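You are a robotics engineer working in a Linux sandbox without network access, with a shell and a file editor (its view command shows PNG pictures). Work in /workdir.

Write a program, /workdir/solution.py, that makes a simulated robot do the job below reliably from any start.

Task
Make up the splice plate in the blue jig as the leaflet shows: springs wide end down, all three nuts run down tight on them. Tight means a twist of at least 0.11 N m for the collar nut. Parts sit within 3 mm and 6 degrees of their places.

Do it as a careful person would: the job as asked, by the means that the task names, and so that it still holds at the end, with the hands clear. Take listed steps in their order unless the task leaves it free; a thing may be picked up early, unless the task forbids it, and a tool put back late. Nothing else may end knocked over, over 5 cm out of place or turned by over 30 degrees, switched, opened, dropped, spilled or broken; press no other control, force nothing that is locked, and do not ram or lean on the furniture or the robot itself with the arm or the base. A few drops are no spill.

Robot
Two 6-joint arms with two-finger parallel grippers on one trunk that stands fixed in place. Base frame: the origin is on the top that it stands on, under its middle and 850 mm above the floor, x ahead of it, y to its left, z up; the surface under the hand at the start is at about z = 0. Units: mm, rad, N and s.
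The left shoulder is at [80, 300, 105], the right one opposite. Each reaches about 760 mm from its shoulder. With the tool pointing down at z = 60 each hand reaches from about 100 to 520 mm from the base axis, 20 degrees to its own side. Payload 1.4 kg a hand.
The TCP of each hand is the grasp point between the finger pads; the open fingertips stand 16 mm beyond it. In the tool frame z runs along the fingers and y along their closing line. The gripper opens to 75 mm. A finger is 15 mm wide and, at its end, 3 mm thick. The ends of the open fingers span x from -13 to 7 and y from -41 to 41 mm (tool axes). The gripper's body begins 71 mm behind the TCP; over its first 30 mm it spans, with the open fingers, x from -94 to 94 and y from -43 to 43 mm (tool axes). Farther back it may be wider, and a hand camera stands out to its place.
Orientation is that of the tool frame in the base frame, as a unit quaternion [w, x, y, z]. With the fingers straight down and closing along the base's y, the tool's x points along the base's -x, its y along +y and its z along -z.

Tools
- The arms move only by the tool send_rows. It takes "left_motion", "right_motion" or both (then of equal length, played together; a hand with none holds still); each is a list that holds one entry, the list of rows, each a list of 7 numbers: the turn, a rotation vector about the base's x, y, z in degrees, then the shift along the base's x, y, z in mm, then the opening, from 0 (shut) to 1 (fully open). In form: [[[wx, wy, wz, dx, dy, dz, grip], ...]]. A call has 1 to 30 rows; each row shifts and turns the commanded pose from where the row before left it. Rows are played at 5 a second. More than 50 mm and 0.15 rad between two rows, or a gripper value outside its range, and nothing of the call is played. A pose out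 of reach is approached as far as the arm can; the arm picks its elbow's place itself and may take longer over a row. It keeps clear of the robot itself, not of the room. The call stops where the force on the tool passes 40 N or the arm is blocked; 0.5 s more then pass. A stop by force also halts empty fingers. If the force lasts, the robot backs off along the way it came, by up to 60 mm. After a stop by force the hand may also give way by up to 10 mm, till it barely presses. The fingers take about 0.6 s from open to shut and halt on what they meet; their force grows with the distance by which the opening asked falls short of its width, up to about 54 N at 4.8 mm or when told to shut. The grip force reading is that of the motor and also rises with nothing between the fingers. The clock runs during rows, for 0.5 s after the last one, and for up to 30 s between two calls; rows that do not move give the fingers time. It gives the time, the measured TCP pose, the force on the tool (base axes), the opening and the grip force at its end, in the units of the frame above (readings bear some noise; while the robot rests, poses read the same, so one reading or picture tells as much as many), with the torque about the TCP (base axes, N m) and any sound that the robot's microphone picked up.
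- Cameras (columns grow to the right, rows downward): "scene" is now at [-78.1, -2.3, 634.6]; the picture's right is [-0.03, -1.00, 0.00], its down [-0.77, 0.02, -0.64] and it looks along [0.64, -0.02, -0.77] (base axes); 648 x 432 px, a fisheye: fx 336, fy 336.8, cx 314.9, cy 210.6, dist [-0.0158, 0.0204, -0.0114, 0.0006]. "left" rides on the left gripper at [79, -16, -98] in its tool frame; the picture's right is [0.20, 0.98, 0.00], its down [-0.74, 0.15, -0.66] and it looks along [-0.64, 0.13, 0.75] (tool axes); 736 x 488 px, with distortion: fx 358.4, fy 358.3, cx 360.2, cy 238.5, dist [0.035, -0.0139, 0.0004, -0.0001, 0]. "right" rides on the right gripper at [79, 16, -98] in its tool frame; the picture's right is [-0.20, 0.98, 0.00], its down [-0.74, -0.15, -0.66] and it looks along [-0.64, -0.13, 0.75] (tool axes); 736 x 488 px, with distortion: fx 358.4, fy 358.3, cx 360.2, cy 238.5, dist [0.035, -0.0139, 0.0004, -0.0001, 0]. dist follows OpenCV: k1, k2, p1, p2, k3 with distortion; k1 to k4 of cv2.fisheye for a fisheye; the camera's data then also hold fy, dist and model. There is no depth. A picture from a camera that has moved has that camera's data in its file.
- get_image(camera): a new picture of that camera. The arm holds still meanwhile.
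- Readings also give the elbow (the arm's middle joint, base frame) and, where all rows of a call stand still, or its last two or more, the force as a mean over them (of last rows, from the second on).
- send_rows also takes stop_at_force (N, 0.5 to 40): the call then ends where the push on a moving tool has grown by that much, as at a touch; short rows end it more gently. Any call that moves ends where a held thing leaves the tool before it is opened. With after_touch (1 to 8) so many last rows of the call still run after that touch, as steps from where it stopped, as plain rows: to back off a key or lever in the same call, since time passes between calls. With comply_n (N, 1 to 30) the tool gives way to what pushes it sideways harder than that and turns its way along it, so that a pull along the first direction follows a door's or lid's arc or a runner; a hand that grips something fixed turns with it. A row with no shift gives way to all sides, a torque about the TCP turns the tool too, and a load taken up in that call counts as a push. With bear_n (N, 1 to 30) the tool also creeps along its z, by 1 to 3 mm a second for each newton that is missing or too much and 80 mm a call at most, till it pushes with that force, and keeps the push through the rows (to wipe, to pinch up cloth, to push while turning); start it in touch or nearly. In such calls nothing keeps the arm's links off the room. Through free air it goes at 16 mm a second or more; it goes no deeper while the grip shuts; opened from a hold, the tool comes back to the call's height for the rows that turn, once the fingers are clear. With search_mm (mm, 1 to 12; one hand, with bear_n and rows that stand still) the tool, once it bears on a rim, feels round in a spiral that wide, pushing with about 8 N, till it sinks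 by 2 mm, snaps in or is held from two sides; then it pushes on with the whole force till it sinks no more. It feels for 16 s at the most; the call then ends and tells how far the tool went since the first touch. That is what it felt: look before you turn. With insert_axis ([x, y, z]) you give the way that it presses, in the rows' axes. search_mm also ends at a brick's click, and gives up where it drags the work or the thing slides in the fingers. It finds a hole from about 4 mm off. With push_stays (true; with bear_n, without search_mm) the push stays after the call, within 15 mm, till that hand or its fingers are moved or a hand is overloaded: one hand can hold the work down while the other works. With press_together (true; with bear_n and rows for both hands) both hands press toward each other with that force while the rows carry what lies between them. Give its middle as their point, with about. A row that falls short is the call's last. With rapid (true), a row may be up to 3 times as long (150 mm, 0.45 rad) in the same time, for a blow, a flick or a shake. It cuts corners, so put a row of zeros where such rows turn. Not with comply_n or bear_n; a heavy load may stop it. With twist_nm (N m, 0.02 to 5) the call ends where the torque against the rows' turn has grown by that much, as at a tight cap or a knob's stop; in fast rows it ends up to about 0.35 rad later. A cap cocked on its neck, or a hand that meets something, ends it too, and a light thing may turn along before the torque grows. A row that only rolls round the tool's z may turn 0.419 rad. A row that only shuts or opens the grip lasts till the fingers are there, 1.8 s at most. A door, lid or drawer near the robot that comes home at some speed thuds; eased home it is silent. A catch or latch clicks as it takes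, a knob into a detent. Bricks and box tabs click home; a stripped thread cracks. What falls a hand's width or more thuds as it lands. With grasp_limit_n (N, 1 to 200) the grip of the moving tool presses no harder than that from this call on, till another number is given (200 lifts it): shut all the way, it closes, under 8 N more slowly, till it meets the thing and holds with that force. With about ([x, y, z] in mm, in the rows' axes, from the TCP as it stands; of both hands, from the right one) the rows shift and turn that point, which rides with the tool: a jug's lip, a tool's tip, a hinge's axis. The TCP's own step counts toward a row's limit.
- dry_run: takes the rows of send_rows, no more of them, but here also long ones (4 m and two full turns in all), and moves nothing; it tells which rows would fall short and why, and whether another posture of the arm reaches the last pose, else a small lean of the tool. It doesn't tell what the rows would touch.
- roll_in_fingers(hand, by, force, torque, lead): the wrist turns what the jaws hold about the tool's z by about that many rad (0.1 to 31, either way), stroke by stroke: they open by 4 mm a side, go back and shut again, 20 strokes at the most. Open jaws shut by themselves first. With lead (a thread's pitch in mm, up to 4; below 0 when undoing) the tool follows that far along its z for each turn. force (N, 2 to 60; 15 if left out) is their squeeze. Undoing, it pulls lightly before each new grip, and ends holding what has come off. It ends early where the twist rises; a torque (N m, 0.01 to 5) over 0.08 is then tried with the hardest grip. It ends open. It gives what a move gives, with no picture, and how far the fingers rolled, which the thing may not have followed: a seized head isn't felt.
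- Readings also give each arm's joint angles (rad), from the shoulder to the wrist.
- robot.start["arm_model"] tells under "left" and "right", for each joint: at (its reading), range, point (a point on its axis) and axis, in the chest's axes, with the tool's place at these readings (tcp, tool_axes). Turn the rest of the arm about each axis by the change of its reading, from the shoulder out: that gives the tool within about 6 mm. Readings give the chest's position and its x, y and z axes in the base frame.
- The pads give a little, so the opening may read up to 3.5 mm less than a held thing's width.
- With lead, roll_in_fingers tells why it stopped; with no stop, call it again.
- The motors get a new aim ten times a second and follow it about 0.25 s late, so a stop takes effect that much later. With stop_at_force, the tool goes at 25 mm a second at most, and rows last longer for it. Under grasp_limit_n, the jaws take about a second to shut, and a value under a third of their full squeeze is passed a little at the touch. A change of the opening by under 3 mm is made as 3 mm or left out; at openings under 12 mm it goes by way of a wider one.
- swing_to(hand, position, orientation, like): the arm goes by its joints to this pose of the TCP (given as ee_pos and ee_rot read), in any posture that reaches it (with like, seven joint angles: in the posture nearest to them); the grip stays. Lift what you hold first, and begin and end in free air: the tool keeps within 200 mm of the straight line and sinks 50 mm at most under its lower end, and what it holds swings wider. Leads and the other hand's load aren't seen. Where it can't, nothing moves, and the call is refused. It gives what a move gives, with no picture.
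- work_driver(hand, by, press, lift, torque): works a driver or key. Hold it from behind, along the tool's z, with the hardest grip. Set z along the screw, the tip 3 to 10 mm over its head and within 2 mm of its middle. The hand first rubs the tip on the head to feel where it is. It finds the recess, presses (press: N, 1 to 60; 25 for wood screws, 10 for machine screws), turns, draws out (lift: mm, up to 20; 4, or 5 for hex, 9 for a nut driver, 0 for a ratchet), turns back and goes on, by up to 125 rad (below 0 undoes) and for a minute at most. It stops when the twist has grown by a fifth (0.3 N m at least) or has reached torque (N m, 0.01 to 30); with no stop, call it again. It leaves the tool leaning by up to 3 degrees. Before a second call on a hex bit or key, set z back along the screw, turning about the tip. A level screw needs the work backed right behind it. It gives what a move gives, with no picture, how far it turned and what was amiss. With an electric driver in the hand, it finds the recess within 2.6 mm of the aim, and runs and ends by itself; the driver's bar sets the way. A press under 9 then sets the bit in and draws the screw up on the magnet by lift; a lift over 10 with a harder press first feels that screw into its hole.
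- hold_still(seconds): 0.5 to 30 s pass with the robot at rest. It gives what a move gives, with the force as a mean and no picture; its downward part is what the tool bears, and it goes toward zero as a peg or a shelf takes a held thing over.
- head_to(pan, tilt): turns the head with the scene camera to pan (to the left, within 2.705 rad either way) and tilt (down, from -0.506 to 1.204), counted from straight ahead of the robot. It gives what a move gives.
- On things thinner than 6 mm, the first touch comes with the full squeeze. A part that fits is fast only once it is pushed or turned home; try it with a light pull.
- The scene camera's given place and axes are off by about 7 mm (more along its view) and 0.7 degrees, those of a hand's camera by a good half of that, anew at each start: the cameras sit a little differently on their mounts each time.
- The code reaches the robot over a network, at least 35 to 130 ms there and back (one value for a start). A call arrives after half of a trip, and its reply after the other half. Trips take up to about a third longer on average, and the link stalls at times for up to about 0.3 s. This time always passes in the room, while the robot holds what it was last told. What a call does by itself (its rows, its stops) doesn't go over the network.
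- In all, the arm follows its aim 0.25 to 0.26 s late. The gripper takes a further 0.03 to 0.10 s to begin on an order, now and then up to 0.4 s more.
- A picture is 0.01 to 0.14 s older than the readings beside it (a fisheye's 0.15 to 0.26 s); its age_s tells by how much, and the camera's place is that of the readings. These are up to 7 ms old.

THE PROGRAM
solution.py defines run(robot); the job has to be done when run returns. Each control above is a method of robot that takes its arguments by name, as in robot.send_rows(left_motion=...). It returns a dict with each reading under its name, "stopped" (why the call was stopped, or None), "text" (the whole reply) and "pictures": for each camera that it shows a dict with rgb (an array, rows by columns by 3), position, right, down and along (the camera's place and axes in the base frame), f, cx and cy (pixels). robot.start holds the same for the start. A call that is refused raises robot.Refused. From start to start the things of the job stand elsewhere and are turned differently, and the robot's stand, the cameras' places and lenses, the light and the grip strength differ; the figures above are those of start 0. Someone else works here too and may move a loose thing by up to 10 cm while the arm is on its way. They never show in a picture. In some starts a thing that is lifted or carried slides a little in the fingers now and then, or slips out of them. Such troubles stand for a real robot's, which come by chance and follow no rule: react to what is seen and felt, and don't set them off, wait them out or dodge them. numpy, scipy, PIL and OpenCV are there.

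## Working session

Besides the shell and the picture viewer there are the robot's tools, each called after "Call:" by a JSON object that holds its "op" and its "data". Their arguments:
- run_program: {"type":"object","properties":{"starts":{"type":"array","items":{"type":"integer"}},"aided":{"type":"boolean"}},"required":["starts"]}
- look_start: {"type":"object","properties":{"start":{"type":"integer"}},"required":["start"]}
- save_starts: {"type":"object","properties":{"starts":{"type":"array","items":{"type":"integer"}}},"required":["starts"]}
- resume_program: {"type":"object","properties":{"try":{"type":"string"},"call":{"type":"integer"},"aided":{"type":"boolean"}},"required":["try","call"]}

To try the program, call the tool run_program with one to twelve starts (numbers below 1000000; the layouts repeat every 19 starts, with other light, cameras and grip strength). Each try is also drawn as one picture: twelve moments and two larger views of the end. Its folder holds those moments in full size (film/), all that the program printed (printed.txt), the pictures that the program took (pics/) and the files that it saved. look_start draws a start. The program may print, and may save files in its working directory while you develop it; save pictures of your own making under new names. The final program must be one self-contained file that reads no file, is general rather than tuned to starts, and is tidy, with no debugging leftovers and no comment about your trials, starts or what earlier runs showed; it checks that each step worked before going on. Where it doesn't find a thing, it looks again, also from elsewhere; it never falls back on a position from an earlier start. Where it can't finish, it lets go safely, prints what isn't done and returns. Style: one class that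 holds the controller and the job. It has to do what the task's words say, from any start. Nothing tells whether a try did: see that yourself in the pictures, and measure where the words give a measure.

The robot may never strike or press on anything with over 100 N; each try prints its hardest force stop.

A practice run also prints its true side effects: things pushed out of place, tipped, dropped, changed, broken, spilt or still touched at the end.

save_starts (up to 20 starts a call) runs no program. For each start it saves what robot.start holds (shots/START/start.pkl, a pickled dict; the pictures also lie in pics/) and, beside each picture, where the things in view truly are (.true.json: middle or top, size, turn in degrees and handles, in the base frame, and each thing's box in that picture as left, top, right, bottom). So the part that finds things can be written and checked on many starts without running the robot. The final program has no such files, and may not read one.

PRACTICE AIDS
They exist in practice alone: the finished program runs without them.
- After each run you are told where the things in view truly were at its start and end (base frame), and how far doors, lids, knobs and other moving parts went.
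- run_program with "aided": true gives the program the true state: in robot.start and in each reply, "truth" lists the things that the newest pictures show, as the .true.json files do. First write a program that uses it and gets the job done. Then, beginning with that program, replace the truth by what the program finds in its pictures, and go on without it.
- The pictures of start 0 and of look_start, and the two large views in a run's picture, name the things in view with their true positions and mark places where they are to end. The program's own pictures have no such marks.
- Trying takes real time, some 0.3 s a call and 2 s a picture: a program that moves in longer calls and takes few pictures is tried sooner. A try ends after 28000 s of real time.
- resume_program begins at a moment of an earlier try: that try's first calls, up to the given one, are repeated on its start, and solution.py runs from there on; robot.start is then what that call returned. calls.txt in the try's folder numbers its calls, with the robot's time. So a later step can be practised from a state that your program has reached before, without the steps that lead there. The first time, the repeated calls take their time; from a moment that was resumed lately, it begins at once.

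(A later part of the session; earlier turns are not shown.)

Call:
{"op": "run_program", "data": {"starts": [175,171,172,163,168,170,159,165,179,195,185,173], "aided": true}}

```text
start 175: the program ran to its end; ended at 1583 s after 1048 calls; force stops 0; side effects: none; picture: runs/024_start175/film.png
truly, at the start (base frame, mm): splice plate middle [230.0, 343.0, 27.0], turned -90.0 degrees; bare bolt middle [334.0, 493.0, 26.0], turned -127.0 degrees; dished washer middle [230.0, -205.0, 23.0], turned -90.0 degrees; cone spring middle [300.0, -205.0, 23.0], turned -90.0 degrees; bare bolt middle [452.0, 320.0, 38.0], turned 66.0 degrees; dished washer middle [230.0, -270.0, 23.0], turned -90.0 degrees; cone spring middle [300.0, -270.0, 23.0], turned -90.0 degrees; dished washer middle [230.0, -335.0, 23.0], turned -90.0 degrees; cone spring middle [376.0, -362.0, 23.0], turned 31.0 degrees; collar nut middle [150.0, -85.0, 19.0], turned -73.0 degrees; collar nut middle [370.0, -270.0, 19.0], turned -90.0 degrees; collar nut middle [432.0, -346.0, 19.0], turned -151.0 degrees; slotted rail middle [600.0, -141.0, 50.0], turned -90.0 degrees; leaflet middle [423.0, 50.0, 145.0], turned -90.0 degrees; green kit board middle [325.0, 50.0, 12.0], turned -90.0 degrees; bolt jig middle [230.0, 50.0, 24.0], turned -90.0 degrees
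truly, at the end (base frame, mm): splice plate middle [230.0, 49.0, 40.0], turned 90.0 degrees; bare bolt middle [230.0, 149.0, 52.0], turned -91.0 degrees; dished washer middle [229.0, 149.0, 44.0], turned 72.0 degrees; cone spring middle [230.0, 148.0, 57.0], turned 114.0 degrees; dished washer middle [230.0, 50.0, 44.0], turned -30.0 degrees; cone spring middle [231.0, 50.0, 57.0], turned -20.0 degrees; bare bolt middle [230.0, 49.0, 52.0], turned -92.0 degrees; dished washer middle [230.0, -50.0, 44.0], turned 0.0 degrees; collar nut middle [230.0, 149.0, 74.0], turned -85.0 degrees; collar nut middle [230.0, 49.0, 74.0], turned -140.0 degrees; collar nut middle [230.0, -50.0, 74.0], turned -83.0 degrees; ring spanner middle [196.0, -603.0, 4.0], turned -78.0 degrees; marker pen middle [280.0, -590.0, 9.0], turned -65.0 degrees; short bracket middle [420.0, -630.0, 6.0], turned -20.0 degrees; deep socket middle [361.0, 789.0, 195.0], turned to -0.0 degrees (shut 0.0, open 360.0); bolt jig middle [230.0, 50.0, 24.0], turned -90.0 degrees
truly, parts that move: sprung washer slides from 0 (shut) to 18 (open) mm: -0 at the start, -0 to 8 on the way, -0 at the end; deep socket turns from 0 (shut) to 360 (open) degrees: -0 at the start, -0 to -0 on the way, -0 at the end; flange nut turns from 0 (shut) to 3703 (open) degrees: 0 at the start, 0 to 0 on the way, 0 at the end; flange nut turns from 0 (shut) to 2051 (open) degrees: 0 at the start, 0 to 0 on the way, 0 at the end
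The splice plate is made up and its three nuts are tight.

start 171: the program ran to its end; ended at 1445 s after 974 calls; force stops 0; side effects: none; picture: runs/024_start171/film.png
truly, at the start (base frame, mm): splice plate middle [280.0, 393.0, 27.0], turned -90.0 degrees; bare bolt middle [224.0, 330.0, 38.0], turned 135.0 degrees; dished washer middle [280.0, -155.0, 23.0], turned -90.0 degrees; cone spring middle [344.0, -168.0, 23.0], turned -151.0 degrees; dished washer middle [280.0, -220.0, 23.0], turned -90.0 degrees; cone spring middle [369.0, -224.0, 23.0], turned 128.0 degrees; bare bolt middle [210.0, 212.0, 38.0], turned 118.0 degrees; dished washer middle [280.0, -285.0, 23.0], turned -90.0 degrees; cone spring middle [350.0, -285.0, 23.0], turned -90.0 degrees; collar nut middle [315.0, -95.0, 19.0], turned 154.0 degrees; collar nut middle [420.0, -220.0, 19.0], turned -90.0 degrees; collar nut middle [232.0, -313.0, 19.0], turned 175.0 degrees; bolt jig middle [280.0, 100.0, 24.0], turned -90.0 degrees; green kit board middle [375.0, 100.0, 12.0], turned -90.0 degrees; leaflet middle [473.0, 100.0, 145.0], turned -90.0 degrees; short bracket middle [470.0, -580.0, 6.0], turned -20.0 degrees
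truly, at the end (base frame, mm): splice plate middle [280.0, 99.0, 40.0], turned 90.0 degrees; bare bolt middle [280.0, 100.0, 52.0], turned 88.0 degrees; dished washer middle [279.0, 200.0, 44.0], turned 60.0 degrees; cone spring middle [279.0, 200.0, 57.0], turned -93.0 degrees; dished washer middle [280.0, 100.0, 44.0], turned -135.0 degrees; cone spring middle [279.0, 100.0, 57.0], turned 110.0 degrees; bare bolt middle [280.0, 0.0, 52.0], turned 88.0 degrees; dished washer middle [279.0, 0.0, 44.0], turned -75.0 degrees; cone spring middle [280.0, -1.0, 57.0], turned -96.0 degrees; collar nut middle [280.0, 200.0, 74.0], turned -142.0 degrees; collar nut middle [280.0, 100.0, 74.0], turned 92.0 degrees; collar nut middle [280.0, 0.0, 74.0], turned -83.0 degrees; ring spanner middle [246.0, -553.0, 4.0], turned -78.0 degrees; marker pen middle [330.0, -540.0, 9.0], turned -65.0 degrees; short bracket middle [470.0, -580.0, 6.0], turned -20.0 degrees; bolt jig middle [280.0, 100.0, 24.0], turned -90.0 degrees
truly, parts that move: flange nut turns from 0 (shut) to 3703 (open) degrees: -0 at the start, -0 to -0 on the way, -0 at the end; flange nut turns from 0 (shut) to 3703 (open) degrees: -0 at the start, -0 to -0 on the way, -0 at the end; sprung washer slides from 0 (shut) to 18 (open) mm: -0 at the start, -0 to -0 on the way, -0 at the end; flange nut turns from 0 (shut) to 3703 (open) degrees: 0 at the start, 0 to 0 on the way, 0 at the end
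The splice plate is made up and its three nuts are tight.

start 172: the program ran to its end; ended at 1772 s after 1173 calls; force stops 0; side effects: none; picture: runs/024_start172/film.png
truly, at the start (base frame, mm): splice plate middle [280.0, 393.0, 27.0], turned -90.0 degrees; bare bolt middle [468.0, 552.0, 6.0], turned -67.0 degrees; dished washer middle [280.0, -155.0, 23.0], turned -90.0 degrees; cone spring middle [181.0, -119.0, 23.0], turned -15.0 degrees; bare bolt middle [457.0, 360.0, 38.0], turned 21.0 degrees; dished washer middle [280.0, -220.0, 23.0], turned -90.0 degrees; cone spring middle [471.0, -175.0, 23.0], turned -115.0 degrees; bare bolt middle [351.0, 60.0, 38.0], turned -85.0 degrees; dished washer middle [280.0, -285.0, 23.0], turned -90.0 degrees; cone spring middle [395.0, -339.0, 17.0], turned 67.0 degrees; collar nut middle [303.0, -100.0, 19.0], turned 51.0 degrees; collar nut middle [490.0, -252.0, 19.0], turned 103.0 degrees; collar nut middle [473.0, -341.0, 7.0], turned 61.0 degrees; bolt jig middle [280.0, 100.0, 24.0], turned -90.0 degrees; green kit board middle [375.0, 100.0, 12.0], turned -90.0 degrees; leaflet middle [473.0, 100.0, 145.0], turned -90.0 degrees
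truly, at the end (base frame, mm): splice plate middle [280.0, 100.0, 40.0], turned 90.0 degrees; dished washer middle [280.0, 201.0, 44.0], turned 55.0 degrees; bare bolt middle [280.0, 100.0, 52.0], turned -92.0 degrees; dished washer middle [281.0, 101.0, 44.0], turned -150.0 degrees; cone spring middle [281.0, 100.0, 57.0], turned 56.0 degrees; bare bolt middle [280.0, 0.0, 52.0], turned -92.0 degrees; dished washer middle [281.0, 0.0, 44.0], turned -1.0 degrees; cone spring middle [280.0, -1.0, 57.0], turned 37.0 degrees; collar nut middle [280.0, 200.0, 74.0], turned -86.0 degrees; collar nut middle [280.0, 100.0, 74.0], turned 94.0 degrees; collar nut middle [280.0, 0.0, 74.0], turned -179.0 degrees; ring spanner middle [246.0, -553.0, 4.0], turned -78.0 degrees; marker pen middle [330.0, -540.0, 9.0], turned -65.0 degrees; short bracket middle [470.0, -580.0, 6.0], turned -20.0 degrees; bolt jig middle [280.0, 100.0, 24.0], turned -90.0 degrees; flange nut middle [338.0, -765.0, 126.0], turned to 0.0 degrees (shut 0.0, open 1438.0)
truly, parts that move: flange nut turns from 0 (shut) to 3703 (open) degrees: -0 at the start, -0 to -0 on the way, 0 at the end; sprung washer slides from 0 (shut) to 18 (open) mm: -0 at the start, -0 to 8 on the way, 8 at the end; flange nut turns from 0 (shut) to 3703 (open) degrees: -0 at the start, -0 to -0 on the way, -0 at the end; flange nut turns from 0 (shut) to 3703 (open) degrees: 0 at the start, 0 to 0 on the way, 0 at the end; flange nut turns from 0 (shut) to 2051 (open) degrees: 0 at the start, 0 to 0 on the way, 0 at the end; flange nut turns from 0 (shut) to 1438 (open) degrees: 0 at the start, 0 to 0 on the way, 0 at the end
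The splice plate is made up and its three nuts are tight.

start 163: the program ran to its end; ended at 1850 s after 1281 calls; force stops 0; side effects: none; picture: runs/024_start163/film.png
truly, at the start (base frame, mm): splice plate middle [280.0, 443.0, 27.0], turned -90.0 degrees; bare bolt middle [211.0, 371.0, 38.0], turned -57.0 degrees; dished washer middle [280.0, -105.0, 23.0], turned -90.0 degrees; cone spring middle [350.0, -105.0, 23.0], turned -90.0 degrees; dished washer middle [280.0, -170.0, 23.0], turned -90.0 degrees; cone spring middle [350.0, -170.0, 23.0], turned -90.0 degrees; bare bolt middle [444.0, 628.0, 6.0], turned -3.0 degrees; dished washer middle [280.0, -235.0, 23.0], turned -90.0 degrees; cone spring middle [353.0, -254.0, 23.0], turned -25.0 degrees; collar nut middle [348.0, -51.0, 19.0], turned -71.0 degrees; collar nut middle [430.0, -169.0, 19.0], turned -113.0 degrees; collar nut middle [403.0, -310.0, 7.0], turned -155.0 degrees; bolt jig middle [280.0, 150.0, 24.0], turned -90.0 degrees; green kit board middle [375.0, 150.0, 12.0], turned -90.0 degrees; leaflet middle [473.0, 150.0, 145.0], turned -90.0 degrees; marker pen middle [330.0, -490.0, 9.0], turned -65.0 degrees
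truly, at the end (base frame, mm): splice plate middle [280.0, 150.0, 40.0], turned 90.0 degrees; bare bolt middle [280.0, 49.0, 52.0], turned -92.0 degrees; dished washer middle [280.0, 250.0, 44.0], turned 60.0 degrees; bare bolt middle [280.0, 149.0, 52.0], turned -92.0 degrees; dished washer middle [279.0, 147.0, 44.0], turned -46.0 degrees; cone spring middle [279.0, 149.0, 57.0], turned -37.0 degrees; dished washer middle [280.0, 49.0, 44.0], turned -75.0 degrees; cone spring middle [280.0, 50.0, 57.0], turned 77.0 degrees; collar nut middle [280.0, 249.0, 74.0], turned 151.0 degrees; collar nut middle [280.0, 149.0, 74.0], turned -28.0 degrees; collar nut middle [280.0, 49.0, 74.0], turned -85.0 degrees; ring spanner middle [246.0, -503.0, 4.0], turned -78.0 degrees; marker pen middle [330.0, -490.0, 9.0], turned -65.0 degrees; short bracket middle [470.0, -530.0, 6.0], turned -20.0 degrees; flange nut middle [338.0, -715.0, 126.0], turned to 0.0 degrees (shut 0.0, open 1438.0); bolt jig middle [280.0, 150.0, 24.0], turned -90.0 degrees
truly, parts that move: flange nut turns from 0 (shut) to 3703 (open) degrees: 0 at the start, 0 to 0 on the way, 0 at the end; flange nut turns from 0 (shut) to 1438 (open) degrees: 0 at the start, 0 to 0 on the way, 0 at the end; flange nut turns from 0 (shut) to 3703 (open) degrees: -0 at the start, -0 to -0 on the way, -0 at the end; flange nut turns from 0 (shut) to 3703 (open) degrees: -0 at the start, -0 to -0 on the way, -0 at the end; sprung washer slides from 0 (shut) to 18 (open) mm: -0 at the start, -0 to 8 on the way, 8 at the end
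The splice plate is made up and its three nuts are tight.

start 168: the program ran to its end; ended at 1559 s after 1076 calls; force stops 0; side effects: none; picture: runs/024_start168/film.png
truly, at the start (base frame, mm): splice plate middle [280.0, 443.0, 27.0], turned -90.0 degrees; bare bolt middle [445.0, 401.0, 38.0], turned -2.0 degrees; dished washer middle [280.0, -105.0, 23.0], turned -90.0 degrees; cone spring middle [373.0, -99.0, 23.0], turned 87.0 degrees; bare bolt middle [222.0, 448.0, 38.0], turned -94.0 degrees; dished washer middle [280.0, -170.0, 23.0], turned -90.0 degrees; cone spring middle [350.0, -170.0, 23.0], turned -90.0 degrees; bare bolt middle [450.0, 499.0, 38.0], turned -50.0 degrees; dished washer middle [280.0, -235.0, 23.0], turned -90.0 degrees; cone spring middle [380.0, -289.0, 17.0], turned 177.0 degrees; collar nut middle [347.0, 114.0, 19.0], turned 155.0 degrees; collar nut middle [340.0, -222.0, 19.0], turned -20.0 degrees; collar nut middle [493.0, -284.0, 13.0], turned -150.0 degrees; bolt jig middle [280.0, 150.0, 24.0], turned -90.0 degrees; green kit board middle [375.0, 150.0, 12.0], turned -90.0 degrees; leaflet middle [473.0, 150.0, 145.0], turned -90.0 degrees
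truly, at the end (base frame, mm): splice plate middle [280.0, 150.0, 40.0], turned 90.0 degrees; bare bolt middle [280.0, 49.0, 52.0], turned -91.0 degrees; dished washer middle [281.0, 249.0, 44.0], turned 60.0 degrees; cone spring middle [281.0, 250.0, 57.0], turned -97.0 degrees; bare bolt middle [280.0, 149.0, 52.0], turned -92.0 degrees; dished washer middle [280.0, 51.0, 44.0], turned -29.0 degrees; cone spring middle [281.0, 149.0, 57.0], turned -11.0 degrees; bare bolt middle [280.0, 249.0, 52.0], turned -92.0 degrees; dished washer middle [280.0, 150.0, 44.0], turned -45.0 degrees; cone spring middle [280.0, 51.0, 57.0], turned -101.0 degrees; collar nut middle [280.0, 249.0, 74.0], turned -144.0 degrees; collar nut middle [280.0, 149.0, 74.0], turned 96.0 degrees; collar nut middle [280.0, 49.0, 74.0], turned 93.0 degrees; ring spanner middle [246.0, -503.0, 4.0], turned -78.0 degrees; marker pen middle [330.0, -490.0, 9.0], turned -65.0 degrees; bolt jig middle [280.0, 150.0, 24.0], turned -90.0 degrees
truly, parts that move: sprung washer slides from 0 (shut) to 18 (open) mm: -0 at the start, -0 to -0 on the way, -0 at the end; flange nut turns from 0 (shut) to 3703 (open) degrees: 0 at the start, 0 to 0 on the way, 0 at the end
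The splice plate is made up and its three nuts are tight.

start 170: the program ran to its end; ended at 2249 s after 1410 calls; force stops 0; side effects: none; picture: runs/024_start170/film.png
truly, at the start (base frame, mm): splice plate middle [280.0, 493.0, 27.0], turned -90.0 degrees; bare bolt middle [424.0, 435.0, 38.0], turned 177.0 degrees; dished washer middle [280.0, -55.0, 23.0], turned -90.0 degrees; cone spring middle [363.0, -52.0, 23.0], turned -149.0 degrees; dished washer middle [280.0, -120.0, 23.0], turned -90.0 degrees; cone spring middle [353.0, -111.0, 23.0], turned 28.0 degrees; bare bolt middle [346.0, 159.0, 38.0], turned 46.0 degrees; dished washer middle [280.0, -185.0, 23.0], turned -90.0 degrees; cone spring middle [354.0, -238.0, 17.0], turned 97.0 degrees; collar nut middle [314.0, 27.0, 19.0], turned 127.0 degrees; collar nut middle [407.0, -131.0, 19.0], turned -73.0 degrees; collar nut middle [499.0, -260.0, 7.0], turned 86.0 degrees; bolt jig middle [280.0, 200.0, 24.0], turned -90.0 degrees; green kit board middle [375.0, 200.0, 12.0], turned -90.0 degrees; leaflet middle [473.0, 200.0, 145.0], turned -90.0 degrees; marker pen middle [330.0, -440.0, 9.0], turned -65.0 degrees
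truly, at the end (base frame, mm): splice plate middle [280.0, 201.0, 40.0], turned 90.0 degrees; dished washer middle [281.0, 201.0, 44.0], turned 45.0 degrees; dished washer middle [281.0, 100.0, 44.0], turned -135.0 degrees; cone spring middle [281.0, 100.0, 57.0], turned 65.0 degrees; collar nut middle [280.0, 300.0, 74.0], turned 158.0 degrees; collar nut middle [280.0, 200.0, 74.0], turned 96.0 degrees; collar nut middle [499.0, -260.0, 7.0], turned 86.0 degrees; ring spanner middle [246.0, -453.0, 4.0], turned -78.0 degrees; marker pen middle [330.0, -440.0, 9.0], turned -65.0 degrees; bolt jig middle [280.0, 200.0, 24.0], turned -90.0 degrees; flange nut middle [338.0, -665.0, 126.0], turned to 0.0 degrees (shut 0.0, open 1438.0); sprung washer middle [338.0, -665.0, 111.0], slid to 11.0 (shut 0.0, open 18.0); hammer bolt middle [338.0, -665.0, 112.0], turned -90.0 degrees; short bracket middle [470.0, -480.0, 6.0], turned -20.0 degrees; rail offcut middle [338.0, -665.0, 50.0], turned -180.0 degrees; green kit board middle [375.0, 200.0, 12.0], turned -90.0 degrees
truly, parts that move: flange nut turns from 0 (shut) to 1438 (open) degrees: 0 at the start, 0 to 0 on the way, 0 at the end; flange nut turns from 0 (shut) to 3703 (open) degrees: 0 at the start, 0 to 0 on the way, -0 at the end; flange nut turns from 0 (shut) to 2051 (open) degrees: 0 at the start, 0 to 0 on the way, 0 at the end; flange nut turns from 0 (shut) to 3703 (open) degrees: -0 at the start, -0 to -0 on the way, -0 at the end; flange nut turns from 0 (shut) to 3703 (open) degrees: 0 at the start, 0 to 0 on the way, 0 at the end; sprung washer slides from 0 (shut) to 18 (open) mm: 8 at the start, -0 to 11 on the way, 11 at the end
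Stopped, as the nut cannot be gripped where it lies.
Not fitted: 1 x nut

start 159: the program ran to its end; ended at 1550 s after 1019 calls; force stops 0; side effects: none; picture: runs/024_start159/film.png
truly, at the start (base frame, mm): splice plate middle [280.0, 343.0, 27.0], turned -90.0 degrees; bare bolt middle [435.0, 292.0, 38.0], turned -88.0 degrees; dished washer middle [280.0, -205.0, 23.0], turned -90.0 degrees; cone spring middle [337.0, -143.0, 23.0], turned 93.0 degrees; bare bolt middle [195.0, 385.0, 38.0], turned -173.0 degrees; dished washer middle [280.0, -270.0, 23.0], turned -90.0 degrees; cone spring middle [345.0, -255.0, 23.0], turned 76.0 degrees; bare bolt middle [200.0, 312.0, 38.0], turned -67.0 degrees; dished washer middle [280.0, -335.0, 23.0], turned -90.0 degrees; cone spring middle [372.0, -373.0, 23.0], turned -47.0 degrees; collar nut middle [209.0, -32.0, 19.0], turned -27.0 degrees; collar nut middle [395.0, -274.0, 19.0], turned 38.0 degrees; collar nut middle [432.0, -372.0, 19.0], turned -34.0 degrees; bolt jig middle [280.0, 50.0, 24.0], turned -90.0 degrees; green kit board middle [375.0, 50.0, 12.0], turned -90.0 degrees; leaflet middle [473.0, 50.0, 145.0], turned -90.0 degrees
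truly, at the end (base frame, mm): splice plate middle [280.0, 51.0, 40.0], turned 90.0 degrees; bare bolt middle [280.0, -50.0, 52.0], turned -92.0 degrees; dished washer middle [280.0, 148.0, 44.0], turned -45.0 degrees; dished washer middle [279.0, 50.0, 44.0], turned 45.0 degrees; cone spring middle [280.0, 50.0, 57.0], turned 36.0 degrees; dished washer middle [279.0, -50.0, 44.0], turned -15.0 degrees; cone spring middle [280.0, -50.0, 57.0], turned -27.0 degrees; collar nut middle [280.0, 150.0, 74.0], turned -24.0 degrees; collar nut middle [280.0, 50.0, 74.0], turned 153.0 degrees; collar nut middle [280.0, -50.0, 74.0], turned -83.0 degrees; ring spanner middle [246.0, -603.0, 4.0], turned -78.0 degrees; marker pen middle [330.0, -590.0, 9.0], turned -65.0 degrees; short bracket middle [470.0, -630.0, 6.0], turned -20.0 degrees; bolt jig middle [280.0, 50.0, 24.0], turned -90.0 degrees; flange nut middle [338.0, -815.0, 126.0], turned to 0.0 degrees (shut 0.0, open 1438.0); sprung washer middle [338.0, -815.0, 111.0], slid to 11.0 (shut 0.0, open 18.0)
truly, parts that move: sprung washer slides from 0 (shut) to 18 (open) mm: -0 at the start, -0 to 11 on the way, 11 at the end; flange nut turns from 0 (shut) to 3703 (open) degrees: 0 at the start, 0 to 0 on the way, -0 at the end; flange nut turns from 0 (shut) to 3703 (open) degrees: 0 at the start, 0 to 0 on the way, 0 at the end; flange nut turns from 0 (shut) to 3703 (open) degrees: -0 at the start, -0 to -0 on the way, -0 at the end; flange nut turns from 0 (shut) to 3703 (open) degrees: -0 at the start, -0 to -0 on the way, -0 at the end; flange nut turns from 0 (shut) to 2051 (open) degrees: 0 at the start, 0 to 0 on the way, 0 at the end; flange nut turns from 0 (shut) to 1438 (open) degrees: 0 at the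 start, 0 to 0 on the way, 0 at the end
The splice plate is made up and its three nuts are tight.

start 165: the program ran to its end; ended at 1562 s after 1059 calls; force stops 0; side effects: none; picture: runs/024_start165/film.png
truly, at the start (base frame, mm): splice plate middle [230.0, 293.0, 27.0], turned -90.0 degrees; bare bolt middle [392.0, 466.0, 6.0], turned 5.0 degrees; dished washer middle [230.0, -255.0, 23.0], turned -90.0 degrees; cone spring middle [300.0, -255.0, 23.0], turned -90.0 degrees; dished washer middle [230.0, -320.0, 23.0], turned -90.0 degrees; cone spring middle [300.0, -320.0, 23.0], turned -90.0 degrees; bare bolt middle [442.0, 279.0, 38.0], turned -12.0 degrees; dished washer middle [230.0, -385.0, 23.0], turned -90.0 degrees; cone spring middle [300.0, -385.0, 23.0], turned -90.0 degrees; collar nut middle [347.0, -243.0, 19.0], turned -172.0 degrees; collar nut middle [407.0, -320.0, 19.0], turned -113.0 degrees; collar nut middle [384.0, -411.0, 19.0], turned -147.0 degrees; flange nut middle [597.0, 252.0, 129.0], turned to 0.0 degrees (shut 0.0, open 2051.0); sprung washer middle [597.0, 252.0, 111.0], slid to 8.0 (shut 0.0, open 18.0); hammer bolt middle [597.0, 252.0, 115.0], turned -89.0 degrees; slotted rail middle [595.0, 392.0, 50.0], turned -89.0 degrees
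truly, at the end (base frame, mm): splice plate middle [230.0, -1.0, 40.0], turned 90.0 degrees; dished washer middle [231.0, 101.0, 44.0], turned -74.0 degrees; bare bolt middle [230.0, 0.0, 52.0], turned 88.0 degrees; dished washer middle [229.0, 0.0, 44.0], turned -30.0 degrees; cone spring middle [230.0, 0.0, 57.0], turned 31.0 degrees; bare bolt middle [230.0, -100.0, 52.0], turned -92.0 degrees; dished washer middle [229.0, -102.0, 44.0], turned -16.0 degrees; cone spring middle [228.0, -101.0, 57.0], turned 20.0 degrees; collar nut middle [230.0, 100.0, 74.0], turned 96.0 degrees; collar nut middle [230.0, 0.0, 74.0], turned -86.0 degrees; collar nut middle [230.0, -100.0, 74.0], turned -85.0 degrees; hammer bolt middle [282.0, 601.0, 35.0], turned 4.0 degrees; marker pen middle [280.0, -640.0, 9.0], turned -65.0 degrees; ring spanner middle [196.0, -653.0, 4.0], turned -78.0 degrees; short bracket middle [420.0, -680.0, 6.0], turned -20.0 degrees; slotted rail middle [595.0, 392.0, 50.0], turned -89.0 degrees
truly, parts that move: flange nut turns from 0 (shut) to 2051 (open) degrees: 0 at the start, 0 to 0 on the way, 0 at the end; sprung washer slides from 0 (shut) to 18 (open) mm: 8 at the start, -0 to 8 on the way, -0 at the end; flange nut turns from 0 (shut) to 3703 (open) degrees: 0 at the start, 0 to 0 on the way, 0 at the end; flange nut turns from 0 (shut) to 3703 (open) degrees: 0 at the start, 0 to 0 on the way, 0 at the end; flange nut turns from 0 (shut) to 3703 (open) degrees: -0 at the start, -0 to -0 on the way, -0 at the end; flange nut turns from 0 (shut) to 3703 (open) degrees: 0 at the start, 0 to 0 on the way, 0 at the end; flange nut turns from 0 (shut) to 3703 (open) degrees: -0 at the start, -0 to -0 on the way, -0 at the end
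The splice plate is made up and its three nuts are tight.

start 179: the program ran to its end; ended at 1783 s after 1119 calls; force stops 0; side effects: none; picture: runs/024_start179/film.png
truly, at the start (base frame, mm): splice plate middle [230.0, 393.0, 27.0], turned -90.0 degrees; bare bolt middle [425.0, 500.0, 38.0], turned -14.0 degrees; dished washer middle [230.0, -155.0, 23.0], turned -90.0 degrees; cone spring middle [300.0, -155.0, 23.0], turned -90.0 degrees; bare bolt middle [386.0, 386.0, 38.0], turned 116.0 degrees; dished washer middle [230.0, -220.0, 23.0], turned -90.0 degrees; cone spring middle [401.0, -218.0, 23.0], turned 52.0 degrees; bare bolt middle [393.0, 446.0, 38.0], turned -69.0 degrees; dished washer middle [230.0, -285.0, 23.0], turned -90.0 degrees; cone spring middle [429.0, -290.0, 23.0], turned 160.0 degrees; collar nut middle [347.0, -169.0, 19.0], turned 158.0 degrees; collar nut middle [348.0, -233.0, 19.0], turned -52.0 degrees; collar nut middle [368.0, -335.0, 13.0], turned 174.0 degrees; leaflet middle [423.0, 100.0, 145.0], turned -90.0 degrees; green kit board middle [325.0, 100.0, 12.0], turned -90.0 degrees; bolt jig middle [230.0, 100.0, 24.0], turned -90.0 degrees
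truly, at the end (base frame, mm): splice plate middle [229.0, 100.0, 40.0], turned 90.0 degrees; dished washer middle [228.0, 201.0, 44.0], turned 61.0 degrees; cone spring middle [229.0, 199.0, 57.0], turned 56.0 degrees; bare bolt middle [230.0, 0.0, 52.0], turned 88.0 degrees; dished washer middle [229.0, 102.0, 44.0], turned -106.0 degrees; dished washer middle [230.0, 2.0, 44.0], turned -60.0 degrees; cone spring middle [229.0, 1.0, 57.0], turned 167.0 degrees; collar nut middle [230.0, 200.0, 74.0], turned -23.0 degrees; collar nut middle [230.0, 100.0, 74.0], turned -23.0 degrees; collar nut middle [230.0, 0.0, 74.0], turned -85.0 degrees; ring spanner middle [196.0, -553.0, 4.0], turned -78.0 degrees; marker pen middle [280.0, -540.0, 9.0], turned -65.0 degrees; short bracket middle [420.0, -580.0, 6.0], turned -20.0 degrees; flange nut middle [288.0, -765.0, 126.0], turned to 0.0 degrees (shut 0.0, open 1438.0); sprung washer middle [288.0, -765.0, 111.0], slid to 11.0 (shut 0.0, open 18.0); bolt jig middle [230.0, 100.0, 24.0], turned -90.0 degrees
truly, parts that move: flange nut turns from 0 (shut) to 3703 (open) degrees: 0 at the start, 0 to 0 on the way, 0 at the end; sprung washer slides from 0 (shut) to 18 (open) mm: -0 at the start, -0 to 11 on the way, 11 at the end; flange nut turns from 0 (shut) to 3703 (open) degrees: -0 at the start, -0 to -0 on the way, -0 at the end; flange nut turns from 0 (shut) to 3703 (open) degrees: -0 at the start, -0 to -0 on the way, -0 at the end; flange nut turns from 0 (shut) to 3703 (open) degrees: 0 at the start, 0 to 0 on the way, 0 at the end; flange nut turns from 0 (shut) to 1438 (open) degrees: 0 at the start, 0 to 0 on the way, 0 at the end
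The splice plate is made up and its three nuts are tight.

start 195: the program ran to its end; ended at 1778 s after 1267 calls; force stops 0; side effects: none; picture: runs/024_start195/film.png
truly, at the start (base frame, mm): splice plate middle [280.0, 793.0, 27.0], turned -90.0 degrees; bare bolt middle [441.0, 827.0, 38.0], turned -27.0 degrees; dished washer middle [280.0, 245.0, 23.0], turned -90.0 degrees; cone spring middle [344.0, 233.0, 23.0], turned -175.0 degrees; bare bolt middle [224.0, 701.0, 38.0], turned 150.0 degrees; dished washer middle [280.0, 180.0, 23.0], turned -90.0 degrees; cone spring middle [350.0, 180.0, 23.0], turned -90.0 degrees; bare bolt middle [223.0, 837.0, 38.0], turned -112.0 degrees; dished washer middle [280.0, 115.0, 23.0], turned -90.0 degrees; cone spring middle [360.0, 86.0, 23.0], turned -31.0 degrees; collar nut middle [235.0, 296.0, 19.0], turned -148.0 degrees; collar nut middle [420.0, 180.0, 19.0], turned -90.0 degrees; collar nut middle [216.0, 62.0, 7.0], turned 142.0 degrees; sprung washer middle [438.0, -365.0, 111.0], slid to 11.0 (shut 0.0, open 18.0); flange nut middle [338.0, -365.0, 126.0], turned to 0.0 degrees (shut 0.0, open 1438.0); sprung washer middle [338.0, -365.0, 111.0], slid to 11.0 (shut 0.0, open 18.0)
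truly, at the end (base frame, mm): splice plate middle [280.0, 501.0, 40.0], turned -90.0 degrees; bare bolt middle [280.0, 400.0, 52.0], turned -92.0 degrees; dished washer middle [282.0, 602.0, 44.0], turned -15.0 degrees; cone spring middle [282.0, 601.0, 57.0], turned -72.0 degrees; bare bolt middle [280.0, 500.0, 52.0], turned 88.0 degrees; dished washer middle [280.0, 499.0, 44.0], turned -73.0 degrees; cone spring middle [280.0, 500.0, 57.0], turned 41.0 degrees; bare bolt middle [280.0, 600.0, 52.0], turned 88.0 degrees; dished washer middle [279.0, 400.0, 44.0], turned 30.0 degrees; cone spring middle [279.0, 399.0, 57.0], turned 88.0 degrees; collar nut middle [280.0, 600.0, 74.0], turned -85.0 degrees; collar nut middle [280.0, 500.0, 74.0], turned -144.0 degrees; collar nut middle [280.0, 400.0, 74.0], turned -142.0 degrees; flange nut middle [338.0, -365.0, 126.0], turned to 0.0 degrees (shut 0.0, open 1438.0); sprung washer middle [338.0, -365.0, 111.0], slid to 11.0 (shut 0.0, open 18.0); hammer bolt middle [338.0, -365.0, 112.0], turned -90.0 degrees
truly, parts that move: sprung washer slides from 0 (shut) to 18 (open) mm: 11 at the start, 11 to 11 on the way, 11 at the end; flange nut turns from 0 (shut) to 1438 (open) degrees: 0 at the start, 0 to 0 on the way, 0 at the end; flange nut turns from 0 (shut) to 1438 (open) degrees: 0 at the start, 0 to 0 on the way, 0 at the end; flange nut turns from 0 (shut) to 1438 (open) degrees: 0 at the start, 0 to 0 on the way, 0 at the end
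The splice plate is made up and its three nuts are tight.

start 185: the program ran to its end; ended at 1491 s after 1038 calls; force stops 0; side effects: none; picture: runs/024_start185/film.png
truly, at the start (base frame, mm): splice plate middle [230.0, 493.0, 27.0], turned -90.0 degrees; bare bolt middle [449.0, 489.0, 38.0], turned -40.0 degrees; dished washer middle [230.0, -55.0, 23.0], turned -90.0 degrees; cone spring middle [300.0, -55.0, 23.0], turned -90.0 degrees; bare bolt middle [146.0, 482.0, 38.0], turned 18.0 degrees; dished washer middle [230.0, -120.0, 23.0], turned -90.0 degrees; cone spring middle [300.0, -120.0, 23.0], turned -90.0 degrees; bare bolt middle [158.0, 318.0, 38.0], turned -27.0 degrees; dished washer middle [230.0, -185.0, 23.0], turned -90.0 degrees; cone spring middle [300.0, -185.0, 23.0], turned -90.0 degrees; collar nut middle [200.0, 26.0, 19.0], turned 115.0 degrees; collar nut middle [370.0, -120.0, 19.0], turned -90.0 degrees; collar nut middle [449.0, -224.0, 19.0], turned -19.0 degrees; leaflet middle [423.0, 200.0, 145.0], turned -90.0 degrees; green kit board middle [325.0, 200.0, 12.0], turned -90.0 degrees; bolt jig middle [230.0, 200.0, 24.0], turned -90.0 degrees
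truly, at the end (base frame, mm): splice plate middle [229.0, 199.0, 40.0], turned 90.0 degrees; dished washer middle [230.0, 299.0, 44.0], turned -104.0 degrees; cone spring middle [231.0, 299.0, 57.0], turned -62.0 degrees; bare bolt middle [230.0, 199.0, 52.0], turned -91.0 degrees; dished washer middle [230.0, 198.0, 44.0], turned -151.0 degrees; cone spring middle [229.0, 199.0, 57.0], turned 51.0 degrees; bare bolt middle [230.0, 99.0, 52.0], turned 88.0 degrees; dished washer middle [230.0, 99.0, 44.0], turned 45.0 degrees; cone spring middle [231.0, 99.0, 57.0], turned 4.0 degrees; collar nut middle [230.0, 299.0, 74.0], turned -145.0 degrees; collar nut middle [230.0, 199.0, 74.0], turned -16.0 degrees; collar nut middle [230.0, 99.0, 74.0], turned -25.0 degrees; ring spanner middle [196.0, -453.0, 4.0], turned -78.0 degrees; marker pen middle [280.0, -440.0, 9.0], turned -65.0 degrees; bolt jig middle [230.0, 200.0, 24.0], turned -90.0 degrees; flange nut middle [288.0, -665.0, 126.0], turned to 0.0 degrees (shut 0.0, open 1438.0)
truly, parts that move: flange nut turns from 0 (shut) to 1438 (open) degrees: 0 at the start, 0 to 0 on the way, 0 at the end; flange nut turns from 0 (shut) to 3703 (open) degrees: 0 at the start, 0 to 0 on the way, 0 at the end; flange nut turns from 0 (shut) to 2051 (open) degrees: 0 at the start, 0 to 0 on the way, 0 at the end; sprung washer slides from 0 (shut) to 18 (open) mm: 8 at the start, -0 to 8 on the way, -0 at the end
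The splice plate is made up and its three nuts are tight.

start 173: the program ran to its end; ended at 1521 s after 1055 calls; force stops 0; side effects: none; picture: runs/024_start173/film.png
truly, at the start (base frame, mm): splice plate middle [280.0, 293.0, 27.0], turned -90.0 degrees; bare bolt middle [469.0, 313.0, 38.0], turned 123.0 degrees; dished washer middle [280.0, -255.0, 23.0], turned -90.0 degrees; cone spring middle [190.0, -5.0, 23.0], turned -144.0 degrees; bare bolt middle [505.0, 266.0, 38.0], turned -145.0 degrees; dished washer middle [280.0, -320.0, 23.0], turned -90.0 degrees; cone spring middle [350.0, -320.0, 23.0], turned -90.0 degrees; bare bolt middle [222.0, 162.0, 38.0], turned 77.0 degrees; dished washer middle [280.0, -385.0, 23.0], turned -90.0 degrees; cone spring middle [388.0, -435.0, 18.0], turned 71.0 degrees; collar nut middle [212.0, -121.0, 19.0], turned 11.0 degrees; collar nut middle [420.0, -320.0, 19.0], turned -90.0 degrees; slotted rail middle [645.0, 392.0, 50.0], turned -89.0 degrees; slotted rail middle [650.0, -191.0, 50.0], turned -90.0 degrees; sprung washer middle [649.0, 152.0, 111.0], slid to 8.0 (shut 0.0, open 18.0); hammer bolt middle [649.0, 152.0, 115.0], turned -89.0 degrees
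truly, at the end (base frame, mm): splice plate middle [280.0, -2.0, 40.0], turned 90.0 degrees; bare bolt middle [280.0, 100.0, 52.0], turned 88.0 degrees; dished washer middle [279.0, 98.0, 44.0], turned -165.0 degrees; cone spring middle [280.0, 100.0, 57.0], turned -106.0 degrees; bare bolt middle [280.0, 0.0, 52.0], turned -92.0 degrees; dished washer middle [279.0, -2.0, 44.0], turned -30.0 degrees; cone spring middle [280.0, 0.0, 57.0], turned -32.0 degrees; bare bolt middle [280.0, -100.0, 52.0], turned 88.0 degrees; dished washer middle [279.0, -101.0, 44.0], turned -75.0 degrees; cone spring middle [281.0, -100.0, 57.0], turned 30.0 degrees; collar nut middle [280.0, -100.0, 74.0], turned -86.0 degrees; collar nut middle [280.0, 100.0, 74.0], turned 97.0 degrees; collar nut middle [280.0, 0.0, 74.0], turned -20.0 degrees; ring spanner middle [246.0, -653.0, 4.0], turned -78.0 degrees; marker pen middle [330.0, -640.0, 9.0], turned -65.0 degrees; short bracket middle [470.0, -680.0, 6.0], turned -20.0 degrees
truly, parts that move: sprung washer slides from 0 (shut) to 18 (open) mm: 8 at the start, -0 to 8 on the way, -0 at the end; flange nut turns from 0 (shut) to 3703 (open) degrees: -0 at the start, -0 to -0 on the way, -0 at the end; flange nut turns from 0 (shut) to 3703 (open) degrees: -0 at the start, -0 to -0 on the way, -0 at the end; flange nut turns from 0 (shut) to 3703 (open) degrees: -0 at the start, -0 to -0 on the way, -0 at the end; flange nut turns from 0 (shut) to 3703 (open) degrees: 0 at the start, 0 to 0 on the way, 0 at the end; flange nut turns from 0 (shut) to 3703 (open) degrees: 0 at the start, 0 to 0 on the way, 0 at the end; flange nut turns from 0 (shut) to 2051 (open) degrees: 0 at the start, 0 to 0 on the way, 0 at the end
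The splice plate is made up and its three nuts are tight.
```

```bash
cd /workdir; wc -l src/*.py; ls runs | tail -30
```

```text
    83 src/10_geometry.py
   202 src/20_shapes.py
   200 src/25_parts.py
   247 src/30_vision.py
   194 src/35_recognise.py
    74 src/40_arm.py
   148 src/50_job.py
    98 src/55_motion.py
   235 src/60_plan.py
   173 src/65_moves.py
   107 src/70_measure.py
   217 src/75_handle.py
    75 src/80_nuts.py
   149 src/85_job.py
  2202 total
021_start1
021_start2
021_start3
022_start167
022_start186
022_start205
023_start154
023_start155
023_start156
023_start158
023_start161
023_start162
023_start164
023_start166
023_start169
023_start176
023_start224
023_start243
024_start159
024_start163
024_start165
024_start168
024_start170
024_start171
024_start172
024_start173
024_start175
024_start179
024_start185
024_start195
```

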